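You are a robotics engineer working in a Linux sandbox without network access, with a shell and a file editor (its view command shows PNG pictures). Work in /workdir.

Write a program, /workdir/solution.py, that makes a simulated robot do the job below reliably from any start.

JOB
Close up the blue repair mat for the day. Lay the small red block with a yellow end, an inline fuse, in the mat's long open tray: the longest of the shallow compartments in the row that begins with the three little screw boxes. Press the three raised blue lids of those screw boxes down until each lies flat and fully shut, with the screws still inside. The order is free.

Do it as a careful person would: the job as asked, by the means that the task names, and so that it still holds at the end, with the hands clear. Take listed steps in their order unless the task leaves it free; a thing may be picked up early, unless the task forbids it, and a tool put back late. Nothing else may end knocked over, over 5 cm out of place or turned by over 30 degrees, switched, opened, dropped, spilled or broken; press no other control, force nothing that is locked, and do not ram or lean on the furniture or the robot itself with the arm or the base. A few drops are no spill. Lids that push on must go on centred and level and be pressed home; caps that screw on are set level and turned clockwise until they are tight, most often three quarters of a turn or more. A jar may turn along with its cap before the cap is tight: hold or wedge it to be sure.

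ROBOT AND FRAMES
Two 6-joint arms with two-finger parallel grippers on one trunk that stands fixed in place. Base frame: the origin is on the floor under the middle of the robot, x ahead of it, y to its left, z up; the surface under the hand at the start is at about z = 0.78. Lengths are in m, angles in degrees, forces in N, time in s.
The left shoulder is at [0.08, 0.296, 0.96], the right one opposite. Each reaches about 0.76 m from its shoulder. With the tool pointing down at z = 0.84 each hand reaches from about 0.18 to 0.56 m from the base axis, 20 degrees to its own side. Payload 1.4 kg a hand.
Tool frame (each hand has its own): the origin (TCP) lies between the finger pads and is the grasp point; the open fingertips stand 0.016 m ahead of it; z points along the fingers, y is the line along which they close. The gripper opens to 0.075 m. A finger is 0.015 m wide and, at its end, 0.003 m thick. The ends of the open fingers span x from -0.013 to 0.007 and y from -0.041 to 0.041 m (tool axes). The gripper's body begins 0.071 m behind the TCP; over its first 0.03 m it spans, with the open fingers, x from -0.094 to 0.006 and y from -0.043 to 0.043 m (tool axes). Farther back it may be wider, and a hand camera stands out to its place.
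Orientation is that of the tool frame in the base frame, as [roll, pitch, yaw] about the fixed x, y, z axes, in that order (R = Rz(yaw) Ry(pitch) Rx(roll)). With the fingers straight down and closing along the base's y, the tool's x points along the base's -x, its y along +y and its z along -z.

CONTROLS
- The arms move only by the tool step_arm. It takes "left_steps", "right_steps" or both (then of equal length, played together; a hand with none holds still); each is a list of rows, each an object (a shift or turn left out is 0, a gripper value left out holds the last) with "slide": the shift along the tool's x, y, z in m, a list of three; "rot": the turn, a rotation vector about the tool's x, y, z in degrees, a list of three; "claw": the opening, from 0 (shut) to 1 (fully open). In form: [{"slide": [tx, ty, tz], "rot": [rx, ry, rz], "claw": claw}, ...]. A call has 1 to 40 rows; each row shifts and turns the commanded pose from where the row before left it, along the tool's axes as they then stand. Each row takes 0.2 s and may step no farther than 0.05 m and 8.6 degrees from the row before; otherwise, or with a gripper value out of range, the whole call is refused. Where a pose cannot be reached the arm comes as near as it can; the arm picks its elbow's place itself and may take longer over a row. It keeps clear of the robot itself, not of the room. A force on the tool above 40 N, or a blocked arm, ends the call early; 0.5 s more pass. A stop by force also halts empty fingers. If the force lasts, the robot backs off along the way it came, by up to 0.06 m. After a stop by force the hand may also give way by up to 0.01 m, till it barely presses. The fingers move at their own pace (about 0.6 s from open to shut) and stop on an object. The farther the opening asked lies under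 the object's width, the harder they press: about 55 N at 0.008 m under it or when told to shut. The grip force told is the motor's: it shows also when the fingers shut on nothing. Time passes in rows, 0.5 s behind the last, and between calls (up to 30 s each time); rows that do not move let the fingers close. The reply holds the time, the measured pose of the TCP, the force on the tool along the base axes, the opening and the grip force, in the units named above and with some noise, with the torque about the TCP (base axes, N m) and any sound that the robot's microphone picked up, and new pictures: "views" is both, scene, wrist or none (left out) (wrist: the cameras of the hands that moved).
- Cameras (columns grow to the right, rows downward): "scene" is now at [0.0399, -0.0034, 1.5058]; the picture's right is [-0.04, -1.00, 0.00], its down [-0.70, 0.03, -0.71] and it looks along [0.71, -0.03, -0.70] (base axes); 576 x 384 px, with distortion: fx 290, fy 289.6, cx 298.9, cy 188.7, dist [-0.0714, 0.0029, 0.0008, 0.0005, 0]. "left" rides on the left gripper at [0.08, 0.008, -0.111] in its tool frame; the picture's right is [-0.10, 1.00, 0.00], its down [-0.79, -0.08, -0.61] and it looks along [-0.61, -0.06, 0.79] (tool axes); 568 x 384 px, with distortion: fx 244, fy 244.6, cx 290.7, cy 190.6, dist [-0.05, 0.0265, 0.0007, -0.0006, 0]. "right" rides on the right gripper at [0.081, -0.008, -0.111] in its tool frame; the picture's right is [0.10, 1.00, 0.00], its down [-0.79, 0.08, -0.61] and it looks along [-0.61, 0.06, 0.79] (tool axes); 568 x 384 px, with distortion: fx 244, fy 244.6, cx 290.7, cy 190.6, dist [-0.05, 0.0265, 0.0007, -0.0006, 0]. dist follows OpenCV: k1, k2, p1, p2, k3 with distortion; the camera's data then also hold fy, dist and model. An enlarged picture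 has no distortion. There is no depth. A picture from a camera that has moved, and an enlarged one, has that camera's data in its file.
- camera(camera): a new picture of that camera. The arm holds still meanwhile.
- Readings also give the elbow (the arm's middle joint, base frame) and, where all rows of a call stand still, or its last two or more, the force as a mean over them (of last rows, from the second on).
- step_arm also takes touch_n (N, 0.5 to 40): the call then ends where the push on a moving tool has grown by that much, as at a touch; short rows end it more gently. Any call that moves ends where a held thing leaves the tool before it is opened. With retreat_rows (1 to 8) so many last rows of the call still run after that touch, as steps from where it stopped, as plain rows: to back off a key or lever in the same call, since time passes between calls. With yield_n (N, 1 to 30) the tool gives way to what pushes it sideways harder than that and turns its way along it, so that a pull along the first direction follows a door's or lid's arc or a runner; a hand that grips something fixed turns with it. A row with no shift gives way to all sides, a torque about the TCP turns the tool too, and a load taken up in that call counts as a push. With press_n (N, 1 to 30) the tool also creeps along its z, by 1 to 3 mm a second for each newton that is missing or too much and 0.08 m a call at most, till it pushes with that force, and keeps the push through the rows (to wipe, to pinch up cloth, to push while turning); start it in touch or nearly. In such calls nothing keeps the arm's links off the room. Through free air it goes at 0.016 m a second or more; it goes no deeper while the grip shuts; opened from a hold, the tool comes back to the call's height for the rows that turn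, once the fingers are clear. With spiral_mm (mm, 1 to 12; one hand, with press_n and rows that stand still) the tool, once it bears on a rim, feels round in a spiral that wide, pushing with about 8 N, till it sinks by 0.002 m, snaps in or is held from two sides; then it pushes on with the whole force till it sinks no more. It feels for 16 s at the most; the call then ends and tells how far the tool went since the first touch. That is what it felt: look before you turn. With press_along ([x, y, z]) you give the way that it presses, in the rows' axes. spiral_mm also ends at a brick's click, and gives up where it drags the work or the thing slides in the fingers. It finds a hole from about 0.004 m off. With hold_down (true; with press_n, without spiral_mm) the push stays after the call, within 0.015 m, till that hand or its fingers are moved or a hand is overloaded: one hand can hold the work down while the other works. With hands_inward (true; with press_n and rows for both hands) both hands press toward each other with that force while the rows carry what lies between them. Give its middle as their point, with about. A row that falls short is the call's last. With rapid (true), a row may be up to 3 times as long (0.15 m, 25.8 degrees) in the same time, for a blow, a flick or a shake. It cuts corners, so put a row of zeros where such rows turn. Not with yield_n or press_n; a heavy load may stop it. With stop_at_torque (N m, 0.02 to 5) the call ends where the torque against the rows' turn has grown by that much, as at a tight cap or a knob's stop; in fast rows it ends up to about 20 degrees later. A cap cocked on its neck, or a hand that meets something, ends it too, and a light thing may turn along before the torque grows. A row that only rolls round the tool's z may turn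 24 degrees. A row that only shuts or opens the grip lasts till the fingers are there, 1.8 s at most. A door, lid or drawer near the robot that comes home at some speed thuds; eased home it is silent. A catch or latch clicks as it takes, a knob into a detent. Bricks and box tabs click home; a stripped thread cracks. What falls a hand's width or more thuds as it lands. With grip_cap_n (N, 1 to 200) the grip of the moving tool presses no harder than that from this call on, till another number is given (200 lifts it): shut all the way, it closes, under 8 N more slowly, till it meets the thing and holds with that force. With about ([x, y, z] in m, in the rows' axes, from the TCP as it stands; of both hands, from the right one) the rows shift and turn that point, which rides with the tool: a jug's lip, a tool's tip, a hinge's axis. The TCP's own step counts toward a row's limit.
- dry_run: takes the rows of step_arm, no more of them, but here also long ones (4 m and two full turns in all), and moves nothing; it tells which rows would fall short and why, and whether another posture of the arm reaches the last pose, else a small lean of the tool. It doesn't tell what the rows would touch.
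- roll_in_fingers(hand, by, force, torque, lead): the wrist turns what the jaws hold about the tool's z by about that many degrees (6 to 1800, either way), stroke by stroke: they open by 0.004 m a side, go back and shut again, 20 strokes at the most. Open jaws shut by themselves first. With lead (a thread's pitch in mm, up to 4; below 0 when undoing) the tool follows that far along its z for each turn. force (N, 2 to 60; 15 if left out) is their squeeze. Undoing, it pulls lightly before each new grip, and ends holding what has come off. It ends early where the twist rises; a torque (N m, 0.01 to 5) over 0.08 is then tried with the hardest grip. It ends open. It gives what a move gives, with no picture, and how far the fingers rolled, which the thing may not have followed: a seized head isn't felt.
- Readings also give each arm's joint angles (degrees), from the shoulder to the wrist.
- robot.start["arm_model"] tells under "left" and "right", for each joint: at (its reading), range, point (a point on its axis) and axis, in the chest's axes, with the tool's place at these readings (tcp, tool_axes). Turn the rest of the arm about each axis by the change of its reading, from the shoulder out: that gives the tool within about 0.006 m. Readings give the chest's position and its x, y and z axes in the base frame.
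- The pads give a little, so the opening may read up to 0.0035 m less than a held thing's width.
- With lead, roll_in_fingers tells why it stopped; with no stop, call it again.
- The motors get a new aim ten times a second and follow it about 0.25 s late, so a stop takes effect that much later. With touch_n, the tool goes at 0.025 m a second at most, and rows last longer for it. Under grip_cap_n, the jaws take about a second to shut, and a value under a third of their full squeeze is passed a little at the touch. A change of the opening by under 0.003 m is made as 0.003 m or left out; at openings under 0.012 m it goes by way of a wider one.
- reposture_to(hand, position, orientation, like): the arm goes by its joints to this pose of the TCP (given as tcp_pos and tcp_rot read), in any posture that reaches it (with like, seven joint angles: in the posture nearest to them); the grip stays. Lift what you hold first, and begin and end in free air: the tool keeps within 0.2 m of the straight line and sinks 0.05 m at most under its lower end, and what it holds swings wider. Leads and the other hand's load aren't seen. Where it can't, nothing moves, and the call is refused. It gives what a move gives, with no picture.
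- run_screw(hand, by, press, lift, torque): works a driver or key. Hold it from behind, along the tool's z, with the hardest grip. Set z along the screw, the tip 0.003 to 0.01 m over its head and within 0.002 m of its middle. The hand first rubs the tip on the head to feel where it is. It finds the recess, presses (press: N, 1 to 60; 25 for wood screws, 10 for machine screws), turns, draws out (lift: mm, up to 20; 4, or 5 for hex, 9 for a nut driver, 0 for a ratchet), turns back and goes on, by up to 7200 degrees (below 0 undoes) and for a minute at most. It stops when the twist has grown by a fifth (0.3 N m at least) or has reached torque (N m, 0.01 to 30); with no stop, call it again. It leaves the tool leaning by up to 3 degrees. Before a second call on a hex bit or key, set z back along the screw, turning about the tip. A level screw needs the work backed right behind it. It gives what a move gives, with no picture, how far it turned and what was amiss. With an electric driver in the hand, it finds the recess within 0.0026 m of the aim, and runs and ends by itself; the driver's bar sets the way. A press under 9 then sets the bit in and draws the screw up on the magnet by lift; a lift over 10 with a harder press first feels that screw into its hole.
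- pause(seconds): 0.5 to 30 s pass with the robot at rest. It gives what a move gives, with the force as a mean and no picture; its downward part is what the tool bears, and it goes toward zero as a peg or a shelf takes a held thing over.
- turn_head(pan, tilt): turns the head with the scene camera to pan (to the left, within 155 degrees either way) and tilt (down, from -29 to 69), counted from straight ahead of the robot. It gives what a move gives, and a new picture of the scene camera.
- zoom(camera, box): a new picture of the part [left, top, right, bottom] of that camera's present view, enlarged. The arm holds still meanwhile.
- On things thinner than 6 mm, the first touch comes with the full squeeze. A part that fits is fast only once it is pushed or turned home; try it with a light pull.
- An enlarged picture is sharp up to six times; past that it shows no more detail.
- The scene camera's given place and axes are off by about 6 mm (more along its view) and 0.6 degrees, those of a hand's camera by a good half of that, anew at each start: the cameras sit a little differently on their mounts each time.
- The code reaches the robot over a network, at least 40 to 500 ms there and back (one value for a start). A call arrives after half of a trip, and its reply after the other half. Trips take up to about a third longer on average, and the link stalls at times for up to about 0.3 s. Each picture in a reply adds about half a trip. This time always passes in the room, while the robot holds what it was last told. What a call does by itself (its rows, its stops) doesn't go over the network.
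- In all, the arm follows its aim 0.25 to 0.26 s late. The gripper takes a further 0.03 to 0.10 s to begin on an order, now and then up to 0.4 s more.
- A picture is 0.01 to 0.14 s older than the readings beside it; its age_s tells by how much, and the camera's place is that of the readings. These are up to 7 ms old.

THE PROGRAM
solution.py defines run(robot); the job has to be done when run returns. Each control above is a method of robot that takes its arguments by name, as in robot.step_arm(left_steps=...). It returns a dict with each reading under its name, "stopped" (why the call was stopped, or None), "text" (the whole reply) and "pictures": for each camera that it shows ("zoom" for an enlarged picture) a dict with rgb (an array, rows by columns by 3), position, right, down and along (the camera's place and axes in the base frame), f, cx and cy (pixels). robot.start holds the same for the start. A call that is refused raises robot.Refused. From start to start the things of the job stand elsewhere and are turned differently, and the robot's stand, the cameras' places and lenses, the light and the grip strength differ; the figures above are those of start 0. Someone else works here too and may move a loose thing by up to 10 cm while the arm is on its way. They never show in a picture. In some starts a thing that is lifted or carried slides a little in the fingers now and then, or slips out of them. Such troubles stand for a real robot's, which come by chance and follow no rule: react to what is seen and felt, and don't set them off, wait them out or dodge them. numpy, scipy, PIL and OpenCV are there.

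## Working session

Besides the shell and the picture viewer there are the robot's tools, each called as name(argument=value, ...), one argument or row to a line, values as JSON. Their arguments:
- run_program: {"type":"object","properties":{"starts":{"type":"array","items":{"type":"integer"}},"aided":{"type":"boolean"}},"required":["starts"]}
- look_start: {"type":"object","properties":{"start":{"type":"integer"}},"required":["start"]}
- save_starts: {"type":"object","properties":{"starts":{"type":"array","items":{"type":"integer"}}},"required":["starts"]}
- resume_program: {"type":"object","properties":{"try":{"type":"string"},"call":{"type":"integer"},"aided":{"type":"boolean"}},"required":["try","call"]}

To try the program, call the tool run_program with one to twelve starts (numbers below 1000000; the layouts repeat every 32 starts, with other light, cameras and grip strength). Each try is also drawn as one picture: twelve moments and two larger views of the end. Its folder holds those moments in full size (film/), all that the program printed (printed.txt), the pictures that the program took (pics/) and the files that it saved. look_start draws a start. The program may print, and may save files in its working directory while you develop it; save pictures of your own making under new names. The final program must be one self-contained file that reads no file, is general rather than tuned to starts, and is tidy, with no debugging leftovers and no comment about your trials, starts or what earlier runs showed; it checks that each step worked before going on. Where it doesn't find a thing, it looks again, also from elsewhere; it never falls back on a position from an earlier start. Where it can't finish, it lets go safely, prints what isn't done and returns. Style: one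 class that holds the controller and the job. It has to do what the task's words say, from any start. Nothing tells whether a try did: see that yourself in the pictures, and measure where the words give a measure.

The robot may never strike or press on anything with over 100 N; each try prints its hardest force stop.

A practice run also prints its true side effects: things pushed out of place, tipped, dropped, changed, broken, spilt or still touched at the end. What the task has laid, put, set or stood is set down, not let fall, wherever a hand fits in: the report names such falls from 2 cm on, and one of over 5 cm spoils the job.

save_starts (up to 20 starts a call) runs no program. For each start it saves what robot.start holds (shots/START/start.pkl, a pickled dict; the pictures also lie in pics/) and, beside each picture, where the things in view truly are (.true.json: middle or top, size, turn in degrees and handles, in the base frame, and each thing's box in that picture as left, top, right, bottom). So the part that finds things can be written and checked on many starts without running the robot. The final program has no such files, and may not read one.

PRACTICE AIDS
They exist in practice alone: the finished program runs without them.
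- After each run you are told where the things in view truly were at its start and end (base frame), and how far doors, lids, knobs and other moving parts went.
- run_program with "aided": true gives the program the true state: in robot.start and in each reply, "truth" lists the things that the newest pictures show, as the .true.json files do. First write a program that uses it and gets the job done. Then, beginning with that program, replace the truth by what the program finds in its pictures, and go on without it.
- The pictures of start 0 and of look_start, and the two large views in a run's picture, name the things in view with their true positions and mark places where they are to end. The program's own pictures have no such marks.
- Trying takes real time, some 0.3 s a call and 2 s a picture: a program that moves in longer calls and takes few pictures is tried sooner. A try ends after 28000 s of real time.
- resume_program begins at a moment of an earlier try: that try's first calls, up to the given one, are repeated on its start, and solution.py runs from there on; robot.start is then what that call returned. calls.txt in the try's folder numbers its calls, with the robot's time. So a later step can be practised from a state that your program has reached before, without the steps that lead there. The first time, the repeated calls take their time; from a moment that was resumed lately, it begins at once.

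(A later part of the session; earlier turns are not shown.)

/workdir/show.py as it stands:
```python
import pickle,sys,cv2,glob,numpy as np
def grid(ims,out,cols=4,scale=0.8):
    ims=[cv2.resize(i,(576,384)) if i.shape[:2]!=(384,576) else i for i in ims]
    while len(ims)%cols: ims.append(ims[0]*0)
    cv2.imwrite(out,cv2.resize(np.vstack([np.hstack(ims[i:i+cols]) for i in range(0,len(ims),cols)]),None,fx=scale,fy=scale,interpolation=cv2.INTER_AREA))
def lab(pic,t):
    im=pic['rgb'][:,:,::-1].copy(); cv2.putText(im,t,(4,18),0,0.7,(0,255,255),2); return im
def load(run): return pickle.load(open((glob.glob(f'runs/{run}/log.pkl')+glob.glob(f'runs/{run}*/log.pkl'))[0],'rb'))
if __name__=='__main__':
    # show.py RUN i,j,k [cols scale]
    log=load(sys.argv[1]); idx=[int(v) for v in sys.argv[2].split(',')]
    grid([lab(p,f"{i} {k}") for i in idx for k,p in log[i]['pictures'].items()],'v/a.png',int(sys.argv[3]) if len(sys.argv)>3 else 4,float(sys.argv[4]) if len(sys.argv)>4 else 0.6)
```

run_program(
  starts=[1,7,5,9],
  aided=true,
)

```text
start 1: the program ran to its end; ended at 477 s after 382 calls; force stops 0; side effects: none; picture: runs/013_start1/film.png
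truly, at the start (base frame, m): inline fuse middle [0.536, -0.221, 0.786], turned 102.0 degrees; long mat tray top [0.447, -0.139, 0.783], turned -90.0 degrees; first screw box lid middle [0.474, 0.129, 0.815], turned to 70.0 degrees (shut 0.0, open 150.0); second screw box lid middle [0.474, 0.089, 0.815], turned to 70.0 degrees (shut 0.0, open 150.0); third screw box lid middle [0.474, 0.047, 0.815], turned to 70.0 degrees (shut 0.0, open 150.0); propeller tray middle [0.527, -0.45, 0.789], turned -90.0 degrees; silicone repair mat middle [0.335, -0.05, 0.784], turned -90.0 degrees; clockwise spare propeller middle [0.521, 0.369, 0.784], turned -40.0 degrees; propeller nut middle [0.651, 0.188, 0.818], turned -90.0 degrees; anticlockwise propeller middle [0.648, 0.2, 0.812], turned -90.0 degrees; front right motor middle [0.651, 0.188, 0.799], turned to -0.0 degrees (shut 0.0, open 360.0); propeller nut middle [0.654, 0.009, 0.818], turned -90.0 degrees; clockwise propeller middle [0.661, 0.018, 0.812], turned -90.0 degrees
truly, at the end (base frame, m): inline fuse middle [0.45, -0.141, 0.793], turned 91.0 degrees; long mat tray top [0.449, -0.139, 0.783], turned -90.0 degrees; first screw box lid middle [0.458, 0.129, 0.79], turned to -0.0 degrees (shut 0.0, open 150.0); second screw box lid middle [0.458, 0.089, 0.79], turned to -0.0 degrees (shut 0.0, open 150.0); third screw box lid middle [0.458, 0.047, 0.79], turned to -0.0 degrees (shut 0.0, open 150.0); clockwise spare propeller middle [0.521, 0.369, 0.784], turned -40.0 degrees; propeller tray middle [0.527, -0.45, 0.789], turned -90.0 degrees; nut tray middle [0.617, 0.5, 0.789], turned -90.0 degrees; propeller nut middle [0.651, 0.188, 0.818], turned -90.0 degrees; anticlockwise propeller middle [0.648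, 0.2, 0.812], turned -90.0 degrees; front right motor middle [0.651, 0.188, 0.799], turned to -0.0 degrees (shut 0.0, open 360.0)
truly, parts that move: first screw box lid turns from 0 (shut) to 150 (open) degrees: 70 at the start, -0 to 70 on the way, -0 at the end; second screw box lid turns from 0 (shut) to 150 (open) degrees: 70 at the start, -0 to 70 on the way, -0 at the end; third screw box lid turns from 0 (shut) to 150 (open) degrees: 70 at the start, -0 to 70 on the way, -0 at the end; front right motor turns from 0 (shut) to 360 (open) degrees: -0 at the start, -0 to -0 on the way, -0 at the end; front left motor turns from 0 (shut) to 360 (open) degrees: -0 at the start, -0 to -0 on the way, -0 at the end; battery connector turns from 0 (shut) to 82 (open) degrees: 67.1 at the start, 67.1 to 67.1 on the way, 67.1 at the end; rear left motor turns from 0 (shut) to 360 (open) degrees: -0 at the start, -0 to -0 on the way, -0 at the end; temperature dial turns from 0 (shut) to 270 (open) degrees: 0 at the start, 0 to 0 on the way, 0 at the end
Done: the lids are shut and the fuse lies in the tray.
DROPPED 0.097 -0.09 90 ([0.435, -0.141, 0.789], 90.0, 0)
Done: the lids are shut and the fuse lies in the tray.
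([0.435, -0.141, 0.789], 90.0, 0)
drop failed the fingers missed the fuse
Done: the lids are shut and the fuse lies in the tray.
([0.433, -0.142, 0.789], 90.0, 0)
DROPPED 0.165 -0.06 100 ([0.5, -0.114, 0.79], 101.0, 90)
Looking again: the fuse isn't where it was
Done: the lids are shut and the fuse lies in the tray.
([0.446, -0.139, 0.793], 90.0, 90)
DROPPED 0.07 -0.02 20 ([0.41, -0.067, 0.798], 23.0, 91)
Done: the lids are shut and the fuse lies in the tray.
([0.45, -0.141, 0.793], 91.0, 90)

start 7: the program ran to its end; ended at 463 s after 377 calls; force stops 0; side effects: none; picture: runs/013_start7/film.png
truly, at the start (base frame, m): inline fuse middle [0.58, -0.236, 0.786], turned -2.0 degrees; long mat tray top [0.447, -0.189, 0.783], turned -90.0 degrees; first screw box lid middle [0.474, 0.078, 0.815], turned to 70.0 degrees (shut 0.0, open 150.0); second screw box lid middle [0.474, 0.038, 0.815], turned to 70.0 degrees (shut 0.0, open 150.0); third screw box lid middle [0.474, -0.003, 0.815], turned to 70.0 degrees (shut 0.0, open 150.0); propeller tray middle [0.527, -0.5, 0.789], turned -90.0 degrees; silicone repair mat middle [0.335, -0.1, 0.784], turned -90.0 degrees; clockwise spare propeller middle [0.522, 0.319, 0.784], turned -40.0 degrees; anticlockwise propeller middle [0.648, 0.15, 0.812], turned -90.0 degrees; front right motor middle [0.651, 0.138, 0.799], turned to -0.0 degrees (shut 0.0, open 360.0); propeller nut middle [0.654, -0.041, 0.818], turned -90.0 degrees; clockwise propeller middle [0.661, -0.032, 0.812], turned -90.0 degrees; front left motor middle [0.654, -0.041, 0.799], turned to -0.0 degrees (shut 0.0, open 360.0); battery connector middle [0.73, 0.086, 0.832], turned to 67.1 degrees (shut 0.0, open 82.0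); racing drone middle [0.718, 0.049, 0.824], turned -90.0 degrees; radio transmitter middle [0.599, -0.86, 0.8], turned -90.0 degrees
truly, at the end (base frame, m): inline fuse middle [0.448, -0.196, 0.789], turned -90.0 degrees; long mat tray top [0.447, -0.189, 0.783], turned -90.0 degrees; first screw box lid middle [0.457, 0.078, 0.79], turned to -0.0 degrees (shut 0.0, open 150.0); second screw box lid middle [0.457, 0.038, 0.79], turned to -0.0 degrees (shut 0.0, open 150.0); third screw box lid middle [0.457, -0.003, 0.79], turned to -0.0 degrees (shut 0.0, open 150.0); clockwise spare propeller middle [0.522, 0.319, 0.784], turned -40.0 degrees; propeller tray middle [0.527, -0.5, 0.789], turned -90.0 degrees; nut tray middle [0.617, 0.45, 0.789], turned -90.0 degrees; silicone repair mat middle [0.335, -0.1, 0.784], turned -90.0 degrees
truly, parts that move: first screw box lid turns from 0 (shut) to 150 (open) degrees: 70 at the start, -0 to 70 on the way, -0 at the end; second screw box lid turns from 0 (shut) to 150 (open) degrees: 70 at the start, -0 to 70 on the way, -0 at the end; third screw box lid turns from 0 (shut) to 150 (open) degrees: 70 at the start, -0 to 70 on the way, -0 at the end; front right motor turns from 0 (shut) to 360 (open) degrees: -0 at the start, -0 to -0 on the way, -0 at the end; front left motor turns from 0 (shut) to 360 (open) degrees: -0 at the start, -0 to -0 on the way, -0 at the end; battery connector turns from 0 (shut) to 82 (open) degrees: 67.1 at the start, 67.1 to 67.1 on the way, 67.1 at the end; rear left motor turns from 0 (shut) to 360 (open) degrees: -0 at the start, -0 to -0 on the way, -0 at the end; temperature dial turns from 0 (shut) to 270 (open) degrees: 0 at the start, 0 to 0 on the way, 0 at the end
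Done: the lids are shut and the fuse lies in the tray.
DROPPED 0.16 -0.12 0 ([0.494, -0.223, 0.792], -2.0, 18)
Done: the lids are shut and the fuse lies in the tray.
([0.446, -0.186, 0.789], -90.0, 0)
DROPPED 0.02 -0.05 50 ([0.353, -0.153, 0.789], -127.0, 0)
Done: the lids are shut and the fuse lies in the tray.
([0.448, -0.198, 0.789], -90.0, 0)
DROPPED 0.117 0.03 80 ([0.451, -0.077, 0.789], -103.0, 0)
Done: the lids are shut and the fuse lies in the tray.
([0.448, -0.196, 0.789], -90.0, 0)

start 5: the program ran to its end; ended at 392 s after 351 calls; force stops 0; side effects: repair mat was pushed out of place; picture: runs/013_start5/film.png
truly, at the start (base frame, m): inline fuse middle [0.602, -0.09, 0.786], turned 80.0 degrees; long mat tray top [0.447, -0.139, 0.783], turned -90.0 degrees; first screw box lid middle [0.474, 0.128, 0.815], turned to 70.0 degrees (shut 0.0, open 150.0); second screw box lid middle [0.474, 0.088, 0.815], turned to 70.0 degrees (shut 0.0, open 150.0); third screw box lid middle [0.474, 0.047, 0.815], turned to 70.0 degrees (shut 0.0, open 150.0); silicone repair mat middle [0.335, -0.05, 0.784], turned -90.0 degrees; clockwise spare propeller middle [0.522, 0.369, 0.784], turned -40.0 degrees; propeller nut middle [0.654, 0.009, 0.818], turned -90.0 degrees; clockwise propeller middle [0.661, 0.018, 0.812], turned -90.0 degrees; front left motor middle [0.654, 0.009, 0.799], turned to -0.0 degrees (shut 0.0, open 360.0); anticlockwise propeller middle [0.648, 0.2, 0.812], turned -90.0 degrees; front right motor middle [0.651, 0.188, 0.799], turned to -0.0 degrees (shut 0.0, open 360.0); propeller tray middle [0.527, -0.45, 0.789], turned -90.0 degrees
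truly, at the end (base frame, m): inline fuse middle [0.448, -0.114, 0.789], turned -123.0 degrees; long mat tray top [0.453, -0.115, 0.783], turned -124.0 degrees; first screw box lid middle [0.613, 0.1, 0.79], turned to -0.0 degrees (shut 0.0, open 150.0); second screw box lid middle [0.59, 0.067, 0.79], turned to -0.0 degrees (shut 0.0, open 150.0); third screw box lid middle [0.567, 0.033, 0.79], turned to -0.0 degrees (shut 0.0, open 150.0); clockwise spare propeller middle [0.522, 0.369, 0.784], turned -40.0 degrees; propeller tray middle [0.527, -0.45, 0.789], turned -90.0 degrees; nut tray middle [0.617, 0.5, 0.789], turned -90.0 degrees; silicone repair mat middle [0.411, 0.022, 0.784], turned -124.0 degrees; propeller nut middle [0.67, 0.18, 0.818], turned -88.0 degrees
truly, parts that move: first screw box lid turns from 0 (shut) to 150 (open) degrees: 70 at the start, -0 to 70 on the way, -0 at the end; second screw box lid turns from 0 (shut) to 150 (open) degrees: 70 at the start, -0 to 70 on the way, -0 at the end; third screw box lid turns from 0 (shut) to 150 (open) degrees: 70 at the start, -0 to 70 on the way, -0 at the end; front left motor turns from 0 (shut) to 360 (open) degrees: -0 at the start, -0 to -0 on the way, 0 at the end; front right motor turns from 0 (shut) to 360 (open) degrees: -0 at the start, -0 to -0 on the way, 0 at the end; battery connector turns from 0 (shut) to 82 (open) degrees: 67.1 at the start, 67.1 to 67.1 on the way, 67.1 at the end; rear left motor turns from 0 (shut) to 360 (open) degrees: -0 at the start, -0 to -0 on the way, 0 at the end
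Looking again: the fuse isn't where it was
Done: the lids are shut and the fuse lies in the tray.
DROPPED 0.083 -0.1 90 ([0.434, -0.149, 0.793], 91.0, 90)
Done: the lids are shut and the fuse lies in the tray.
([0.434, -0.149, 0.793], 91.0, 90)
DROPPED 0.145 -0.03 135 ([0.467, -0.083, 0.792], -49.0, 171)
Done: the lids are shut and the fuse lies in the tray.
([0.453, -0.117, 0.789], -124.0, 180)
DROPPED 0.112 -0.172 60 ([0.402, -0.188, 0.795], -120.0, 180)
Done: the lids are shut and the fuse lies in the tray.
([0.448, -0.114, 0.789], -123.0, 180)

start 9: the program ran to its end; ended at 451 s after 398 calls; force stops 0; side effects: none; picture: runs/013_start9/film.png
truly, at the start (base frame, m): inline fuse middle [0.582, -0.275, 0.786], turned 76.0 degrees; long mat tray top [0.497, -0.139, 0.783], turned -90.0 degrees; first screw box lid middle [0.524, 0.128, 0.815], turned to 70.0 degrees (shut 0.0, open 150.0); second screw box lid middle [0.524, 0.088, 0.815], turned to 70.0 degrees (shut 0.0, open 150.0); third screw box lid middle [0.524, 0.047, 0.815], turned to 70.0 degrees (shut 0.0, open 150.0); silicone repair mat middle [0.385, -0.05, 0.784], turned -90.0 degrees; propeller tray middle [0.577, -0.45, 0.789], turned -90.0 degrees; clockwise spare propeller middle [0.572, 0.369, 0.784], turned -40.0 degrees; anticlockwise propeller middle [0.698, 0.2, 0.812], turned -90.0 degrees; front right motor middle [0.701, 0.188, 0.799], turned to -0.0 degrees (shut 0.0, open 360.0)
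truly, at the end (base frame, m): inline fuse middle [0.499, -0.136, 0.789], turned 91.0 degrees; long mat tray top [0.497, -0.139, 0.783], turned -90.0 degrees; first screw box lid middle [0.507, 0.128, 0.79], turned to -0.0 degrees (shut 0.0, open 150.0); second screw box lid middle [0.507, 0.088, 0.79], turned to -0.0 degrees (shut 0.0, open 150.0); third screw box lid middle [0.507, 0.047, 0.79], turned to -0.0 degrees (shut 0.0, open 150.0); clockwise spare propeller middle [0.572, 0.369, 0.784], turned -40.0 degrees; propeller tray middle [0.577, -0.45, 0.789], turned -90.0 degrees; nut tray middle [0.667, 0.5, 0.789], turned -90.0 degrees
truly, parts that move: first screw box lid turns from 0 (shut) to 150 (open) degrees: 70 at the start, -0 to 70 on the way, -0 at the end; second screw box lid turns from 0 (shut) to 150 (open) degrees: 70 at the start, -0 to 70 on the way, -0 at the end; third screw box lid turns from 0 (shut) to 150 (open) degrees: 70 at the start, -0 to 70 on the way, -0 at the end; front right motor turns from 0 (shut) to 360 (open) degrees: -0 at the start, -0 to -0 on the way, -0 at the end; front left motor turns from 0 (shut) to 360 (open) degrees: -0 at the start, -0 to -0 on the way, -0 at the end; battery connector turns from 0 (shut) to 82 (open) degrees: 67.1 at the start, 67.1 to 67.1 on the way, 67.1 at the end; rear left motor turns from 0 (shut) to 360 (open) degrees: -0 at the start, -0 to -0 on the way, -0 at the end; temperature dial turns from 0 (shut) to 270 (open) degrees: 0 at the start, 0 to 0 on the way, 0 at the end
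Looking again: the fuse isn't where it was
Done: the lids are shut and the fuse lies in the tray.
DROPPED 0.15 -0.1 88 ([0.548, -0.149, 0.79], 88.0, 90)
Done: the lids are shut and the fuse lies in the tray.
([0.495, -0.14, 0.793], 90.0, 90)
DROPPED 0.12 -0.235 10 ([0.503, -0.273, 0.795], 9.0, 90)
Done: the lids are shut and the fuse lies in the tray.
([0.495, -0.141, 0.793], 93.0, 90)
DROPPED 0.165 -0.16 60 ([0.559, -0.22, 0.786], 57.0, 180)
Done: the lids are shut and the fuse lies in the tray.
([0.499, -0.136, 0.789], 91.0, 180)
```

```bash
cd /workdir && python3 - <<'E'
from show import *
log=load('013_start5'); last=None
for i,l in enumerate(log):
    for t in l.get('truth',[]) or []:
        if t['name']=='long mat tray':
            c=(t['top'],t['yaw'])
            if c!=last: print(i,l['tag'],c); last=c
E
awk '/DROPPED 0.083/{f=1} f' runs/013_start5/dbg.txt | sed -n 1,52p | grep -v -e ' mat ' -e lids -e locate | cut -c1-180
```

```text
0 _run_module_as_main/_run_code ([0.447, -0.139, 0.783], -90.0)
206 EXP/pick_fuse/set_gap ([0.449, -0.139, 0.783], -90.0)
207 EXP/pick_fuse/rise/move ([0.448, -0.141, 0.791], -90.0)
208 EXP/pick_fuse/rise/move ([0.451, -0.142, 0.815], -89.0)
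209 EXP/move ([0.453, -0.114, 0.783], -124.0)
329 put_fuse_away/pick_fuse/rise/move ([0.453, -0.115, 0.783], -124.0)
[173] DROPPED 0.083 -0.1 90 ([0.434, -0.149, 0.793], 91.0, 90)
[174]    move r t 193.4 at [ 409.8 -156.   880.1   90.6   -0.1    0.2] err [ 0.9 -0.   0.1] F [0.0, -0.2, -2.6] gap 0.0598 elb 83.0  
[175]    move r t 196.5 at [ 278.9 -461.5  970.3    0.4    0.8    0.2] err [-1.1 -1.5  0.3] F [-4.6, 2.1, -2.8] gap 0.0598 elb 96.7  
[183] plan {'turn': 0.0, 'skew': 0.0, 'pitch': 0.0, 'roll': 0.0, 'by_ends': 0.0, 'size': 0.02, 'along': -0.004, 'gap': 0.046, 'cost': 0.0, 'hand': 'right', 'lay_yaw': 89.793}
[184]    move r t 203.1 at [ 347.2 -122.4  884.2   -0.3    0.1    0.9] err [0.1 2.1 5.2] F [-5.6, -3.6, -0.3] gap 0.0748 elb 89.5  
[187]    move r t 208.3 at [ 431.1 -155.   861.9   92.8   -0.2   -0.3] err [ 4.1 -0.2  2.9] F [1.9, 0.9, 0.7] gap 0.0458 elb 83.4  
[190]    move r t 210.9 at [ 428.3 -159.1  852.    93.4   -0.1   -0.5] err [0.1 0.6 2. ] F [-0.4, 0.2, 2.8] gap 0.0458 elb 84.9  
[193] fuse hand [ 424.2 -149.6  784.8   90.4    1.5   92.5]  ([0.434, -0.149, 0.793], 91.0, 90)
[194]    move r t 214.2 at [ 425.4 -155.   826.4   90.7    0.1   -0. ] err [ 1.2 -1.4  0.4] F [4.2, 0.5, 1.8] gap 0.0458 elb 86.9  
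[197] fuse hand [ 423.4 -147.1  785.3   90.8    1.5   92.3]  ([0.434, -0.149, 0.793], 91.0, 90)
[198]    move r t 217.0 at [ 423.2 -150.8  811.6   90.7    0.1    0.1] err [-0.2  0.3 -0.4] F [0.3, -0.4, 1.3] gap 0.0458 elb 88.3  
[201] fuse hand [ 423.2 -147.6  786.6   91.3    1.4   92. ]  ([0.434, -0.149, 0.793], 91.0, 90)
[202]    move r t 220.0 at [ 422.9 -151.1  806.4   90.7    0.2   -0. ] err [-0.4  0.5  0.8] F [0.2, 0.2, 1.8] gap 0.0458 elb 89.1  
[203]    move r t 221.2 at [ 422.1 -151.5  799.9   91.1   -0.2   -0. ] err [-1.2  0.1 -0.5] F [-0.7, -0.6, 0.8] gap 0.0458 elb 89.8  
[204]    move r t 222.3 at [ 423.6 -152.   794.2   91.3   -0.2    0.1] err [ 0.3 -0.3  0.3] F [0.3, 0.0, 1.6] gap 0.0458 elb 89.9  
[205]    move r t 223.5 at [ 423.1 -151.6  787.    91.4    0.1   -0. ] err [-0.2  0.  -1.2] F [0.4, 0.6, 0.4] gap 0.0458 elb 90.7  
[205] touch_down -3.0
[206] gap 0 0.0173 51.0 ([0.429, -0.15, 0.794], 90.0, 90)
[207]    move r t 230.7 at [ 415.9 -155.8  796.    90.6   -0.8    1.8] err [ -1.8  -3.1 -24. ] F [2.2, 3.1, -7.9] gap 0.0174 elb 89.7  
[208]    move r t 231.7 at [ 418.3 -156.   819.2   90.8   -1.2    1.3] err [ 0.7 -3.3 -0.8] F [-1.8, -1.6, -6.6] gap 0.0174 elb 87.3  
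[209]    move r t 236.2 at [473.3 -77.6 843.7 -43.5  -1.5   1.7] err [ 1.1  7.4 22.7] F [6.2, 2.5, 1.0] gap 0.0122 elb 52.3  
[210]    move r t 237.6 at [473.9 -82.3 817.9 -45.2  -1.2   1. ] err [1.7 2.7 6.9] F [-7.4, -3.2, 0.5] gap 0.0122 elb 57.0  
[211] gap 0.06 0.0598 0.1 ([0.467, -0.083, 0.792], -49.0, 171)
[212]    move r t 240.4 at [473.3 -83.7 857.  -45.3  -1.4   0.5] err [-0.4 -1.3 -4. ] F [-13.2, -4.3, -0.9] gap 0.0598 elb 49.0  
[212] DROPPED 0.145 -0.03 135 ([0.467, -0.083, 0.792], -49.0, 171)
[213]    move r t 241.3 at [473.9 -83.6 882.4 -45.3  -1.2   0.9] err [0.6 0.1 2.4] F [-13.1, -6.0, -3.1] gap 0.0598 elb 43.0  
[214]    move r t 244.5 at [ 275.6 -459.5  967.5   -0.6   -1.    -0.2] err [-4.4  0.5 -2.5] F [3.3, -1.4, 0.8] gap 0.0598 elb 96.8  
[218] plan {'turn': 180.0, 'skew': 0.0, 'pitch': 0.0, 'roll': 0.0, 'by_ends': 0.0, 'size': 0.02, 'along': -0.004, 'gap': 0.046, 'cost': 0.0, 'hand': 'right', 'lay_yaw': 55.526}
[219]    move r t 249.7 at [383.3 -52.3 884.6 -34.2   0.5   0.8] err [ 2.5 -1.1  5.6] F [-7.5, -5.4, -1.9] gap 0.0748 elb 74.3  
[222]    move r t 257.0 at [453.7 -82.7 850.6 128.1  -0.2   1.4] err [-2.   0.7 -8.4] F [-1.4, -2.0, -0.1] gap 0.0458 elb 72.0  
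[225]    move r t 259.5 at [455.5 -87.1 847.3 128.8  -0.    0.7] err [-3.1 -1.6 -2.7] F [0.8, 0.0, -1.5] gap 0.0458 elb 71.8  
[228] fuse hand [458.1 -86.6 790.5 -48.8   3.1  -1.1]  ([0.467, -0.083, 0.792], -49.0, 171)
[229]    move r t 262.5 at [461.2 -81.  835.6 130.9  -0.   -1.2] err [5.8 2.6 9.6] F [1.6, 1.5, 1.0] gap 0.0458 elb 74.4  
[232] fuse hand [457.5 -85.9 790.5 -48.8   3.2  -1.3]  ([0.467, -0.083, 0.792], -49.0, 171)
[233]    move r t 265.7 at [455.8 -82.7 816.5 131.2   0.1  -0.6] err [0.9 0.2 4.5] F [0.4, 0.9, 1.4] gap 0.0458 elb 77.9  
[236] fuse hand [456.5 -84.  789.9 -48.5   3.1  -1.3]  ([0.467, -0.083, 0.792], -49.0, 171)
[237]    move r t 268.7 at [454.8 -81.6 810.6 131.4  -0.   -0.3] err [ 1.  -0.6  0.1] F [-0.9, -1.5, 1.3] gap 0.0458 elb 78.2  
[238]    move r t 269.9 at [452.1 -81.9 802.9 131.7   0.1   0.6] err [-1.8 -0.9 -1.7] F [-3.9, -2.6, 1.5] gap 0.0458 elb 78.3  
[239]    move r t 271.0 at [454.7 -80.2 796.7 131.6  -0.1  -0.1] err [ 0.8  0.8 -0.2] F [0.4, 0.7, 0.2] gap 0.0458 elb 79.0  
```

```bash
cd /workdir && for s in 1 5 7 9; do echo == $s; grep -e '\] gap 0 ' -e touch_down -e DROPPED -e ' plan ' runs/013_start$s/dbg.txt | sed -e "s/'cost.*//" -e "s/'size.*'gap'/ gap/" | tr -d "{'" | cut -c1-120; done
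```

```text
== 1
[67] plan turn: 0.0, skew: 0.0, pitch: 0.0, roll: 0.0, by_ends: 0.0,  gap: 0.046, 
[88] touch_down 0.3
[89] gap 0 0.0191 55.8 ([0.535, -0.221, 0.787], 102.0, 0)
[104] touch_down 5.8
[117] plan turn: 0.0, skew: 0.0, pitch: 0.0, roll: 0.0, by_ends: 0.0,  gap: 0.046, 
[139] touch_down -0.0
[140] gap 0 0.0189 55.9 ([0.448, -0.139, 0.79], 90.0, 0)
[147] DROPPED 0.097 -0.09 90 ([0.435, -0.141, 0.789], 90.0, 0)
[157] plan turn: 0.0, skew: 0.0, pitch: 0.0, roll: 0.0, by_ends: 0.0,  gap: 0.046, 
[179] touch_down -2.2
[180] gap 0 0.0242 56.0 ([0.433, -0.142, 0.791], 90.0, 1)
[182] touch_down 3.7
[195] plan turn: 270.0, skew: 0.0, pitch: 0.0, roll: 0.0, by_ends: 1.0,  gap: 0.075, 
[217] touch_down -1.8
[218] gap 0 0.0519 56.1 ([0.433, -0.142, 0.79], 90.0, 1)
[225] DROPPED 0.165 -0.06 100 ([0.5, -0.114, 0.79], 101.0, 90)
[231] plan turn: 270.0, skew: 0.0, pitch: 18.0, roll: 0.0, by_ends: 1.0,  gap: 0.075, 
[247] plan turn: 180.0, skew: -8.0, pitch: 0.0, roll: 4.0, by_ends: 0.0,  gap: 0.05, 
[269] touch_down -0.9
[270] gap 0 0.0121 56.1 ([0.549, -0.16, 0.79], 92.0, 86)
[285] touch_down 4.1
[298] plan turn: 0.0, skew: 0.0, pitch: 0.0, roll: 0.0, by_ends: 0.0,  gap: 0.046, 
[319] touch_down 2.0
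[320] gap 0 0.0121 55.7 ([0.444, -0.139, 0.793], 90.0, 91)
[327] DROPPED 0.07 -0.02 20 ([0.41, -0.067, 0.798], 23.0, 91)
[333] plan turn: 0.0, skew: 0.0, pitch: 0.0, roll: 0.0, by_ends: 0.0,  gap: 0.046, 
[357] touch_down -0.0
[358] gap 0 0.0121 55.8 ([0.41, -0.066, 0.798], 23.0, 90)
[373] touch_down 4.4
== 5
[70] plan turn: 0.0, skew: -8.0, pitch: 34.0, roll: -4.0, by_ends: 0.0,  gap: 0.05, 
[85] plan turn: 0.0, skew: 0.0, pitch: 26.0, roll: -4.0, by_ends: 0.0,  gap: 0.046, 
[110] touch_down -2.4
[111] gap 0 0.0192 51.0 ([0.554, -0.021, 0.787], 71.0, 1)
[131] touch_down 4.6
[144] plan turn: 0.0, skew: 0.0, pitch: 0.0, roll: 0.0, by_ends: 0.0,  gap: 0.046, 
[166] touch_down -0.9
[167] gap 0 0.019 50.9 ([0.445, -0.136, 0.79], 88.0, 0)
[173] DROPPED 0.083 -0.1 90 ([0.434, -0.149, 0.793], 91.0, 90)
[183] plan turn: 0.0, skew: 0.0, pitch: 0.0, roll: 0.0, by_ends: 0.0,  gap: 0.046, 
[205] touch_down -3.0
[206] gap 0 0.0173 51.0 ([0.429, -0.15, 0.794], 90.0, 90)
[212] DROPPED 0.145 -0.03 135 ([0.467, -0.083, 0.792], -49.0, 171)
[218] plan turn: 180.0, skew: 0.0, pitch: 0.0, roll: 0.0, by_ends: 0.0,  gap: 0.046, 
[241] touch_down -1.3
[242] gap 0 0.0194 51.5 ([0.468, -0.083, 0.792], -49.0, 171)
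[257] touch_down 6.6
[270] plan turn: 180.0, skew: 0.0, pitch: 0.0, roll: 0.0, by_ends: 0.0,  gap: 0.046, 
[292] touch_down -1.0
[293] gap 0 0.019 50.7 ([0.451, -0.116, 0.789], -124.0, 180)
[299] DROPPED 0.112 -0.172 60 ([0.402, -0.188, 0.795], -120.0, 180)
[305] plan turn: 90.0, skew: 0.0, pitch: 22.0, roll: 0.0, by_ends: 1.0,  gap: 0.075, 
[327] touch_down -1.3
[328] gap 0 0.0521 50.9 ([0.403, -0.187, 0.795], -120.0, 180)
[342] touch_down 5.0
== 7
[70] plan turn: 0.0, skew: 0.0, pitch: 22.0, roll: 0.0, by_ends: 0.0,  gap: 0.046, 
[92] touch_down -0.9
[93] gap 0 0.0192 49.7 ([0.58, -0.235, 0.787], -1.0, 0)
[108] touch_down 5.5
[121] plan turn: 0.0, skew: 0.0, pitch: 0.0, roll: 0.0, by_ends: 0.0,  gap: 0.046, 
[143] touch_down -2.1
[144] gap 0 0.0192 50.2 ([0.447, -0.19, 0.79], 90.0, 0)
[151] DROPPED 0.16 -0.12 0 ([0.494, -0.223, 0.792], -2.0, 18)
[157] plan turn: 0.0, skew: 0.0, pitch: 18.0, roll: 0.0, by_ends: 0.0,  gap: 0.046, 
[179] touch_down -1.6
[180] gap 0 0.0189 49.9 ([0.494, -0.224, 0.792], -2.0, 19)
[194] touch_down 7.1
[207] plan turn: 180.0, skew: 0.0, pitch: 0.0, roll: 0.0, by_ends: 0.0,  gap: 0.046, 
[229] touch_down -1.3
[230] gap 0 0.0192 49.7 ([0.445, -0.186, 0.79], -90.0, 0)
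[236] DROPPED 0.02 -0.05 50 ([0.353, -0.153, 0.789], -127.0, 0)
[242] plan turn: 180.0, skew: 0.0, pitch: 0.0, roll: 0.0, by_ends: 0.0,  gap: 0.046, 
[264] touch_down -1.2
[265] gap 0 0.0192 50.2 ([0.352, -0.153, 0.79], -126.0, 0)
[280] touch_down 7.2
[293] plan turn: 180.0, skew: 0.0, pitch: 0.0, roll: 0.0, by_ends: 0.0,  gap: 0.046, 
[315] touch_down -2.1
[316] gap 0 0.0192 50.4 ([0.447, -0.198, 0.79], -89.0, 0)
[323] DROPPED 0.117 0.03 80 ([0.451, -0.077, 0.789], -103.0, 0)
[329] plan turn: 180.0, skew: 0.0, pitch: 8.0, roll: 0.0, by_ends: 0.0,  gap: 0.046, 
[351] touch_down -1.3
[352] gap 0 0.0192 49.5 ([0.449, -0.077, 0.79], -103.0, 0)
[368] touch_down 7.4
== 9
[71] plan turn: 180.0, skew: 0.0, pitch: -2.0, roll: 0.0, by_ends: 0.0,  gap: 0.046, 
[86] plan turn: 0.0, skew: 0.0, pitch: 0.0, roll: -8.0, by_ends: 0.0,  gap: 0.046, 
[110] touch_down 2.5
[111] gap 0 0.0195 59.1 ([0.577, -0.323, 0.787], 73.0, 3)
[126] touch_down 3.5
[139] plan turn: 0.0, skew: 0.0, pitch: 0.0, roll: 0.0, by_ends: 0.0,  gap: 0.046, 
[161] touch_down -1.6
[162] gap 0 0.0192 59.3 ([0.497, -0.14, 0.79], 91.0, 0)
[169] DROPPED 0.15 -0.1 88 ([0.548, -0.149, 0.79], 88.0, 90)
[175] plan turn: 270.0, skew: 0.0, pitch: 14.0, roll: 0.0, by_ends: 1.0,  gap: 0.075, 
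[197] touch_down -2.6
[198] gap 0 0.052 59.1 ([0.548, -0.15, 0.79], 88.0, 90)
[214] touch_down 2.5
[227] plan turn: 0.0, skew: 0.0, pitch: 0.0, roll: 0.0, by_ends: 0.0,  gap: 0.046, 
[249] touch_down -0.9
[250] gap 0 0.0122 58.8 ([0.494, -0.14, 0.793], 90.0, 91)
[257] DROPPED 0.12 -0.235 10 ([0.503, -0.273, 0.795], 9.0, 90)
[263] plan turn: 270.0, skew: 0.0, pitch: 12.0, roll: 0.0, by_ends: 1.0,  gap: 0.075, 
[287] touch_down -3.1
[288] gap 0 0.0523 58.7 ([0.504, -0.273, 0.795], 9.0, 90)
[302] touch_down 4.0
[315] plan turn: 0.0, skew: 0.0, pitch: 0.0, roll: 0.0, by_ends: 0.0,  gap: 0.046, 
[337] touch_down -1.2
[338] gap 0 0.0121 58.9 ([0.494, -0.141, 0.793], 93.0, 91)
[345] DROPPED 0.165 -0.16 60 ([0.559, -0.22, 0.786], 57.0, 180)
[351] plan turn: 0.0, skew: 0.0, pitch: 20.0, roll: 0.0, by_ends: 0.0,  gap: 0.034, 
[373] touch_down -2.1
[374] gap 0 0.019 59.1 ([0.56, -0.22, 0.787], 58.0, 180)
[389] touch_down 3.5
```

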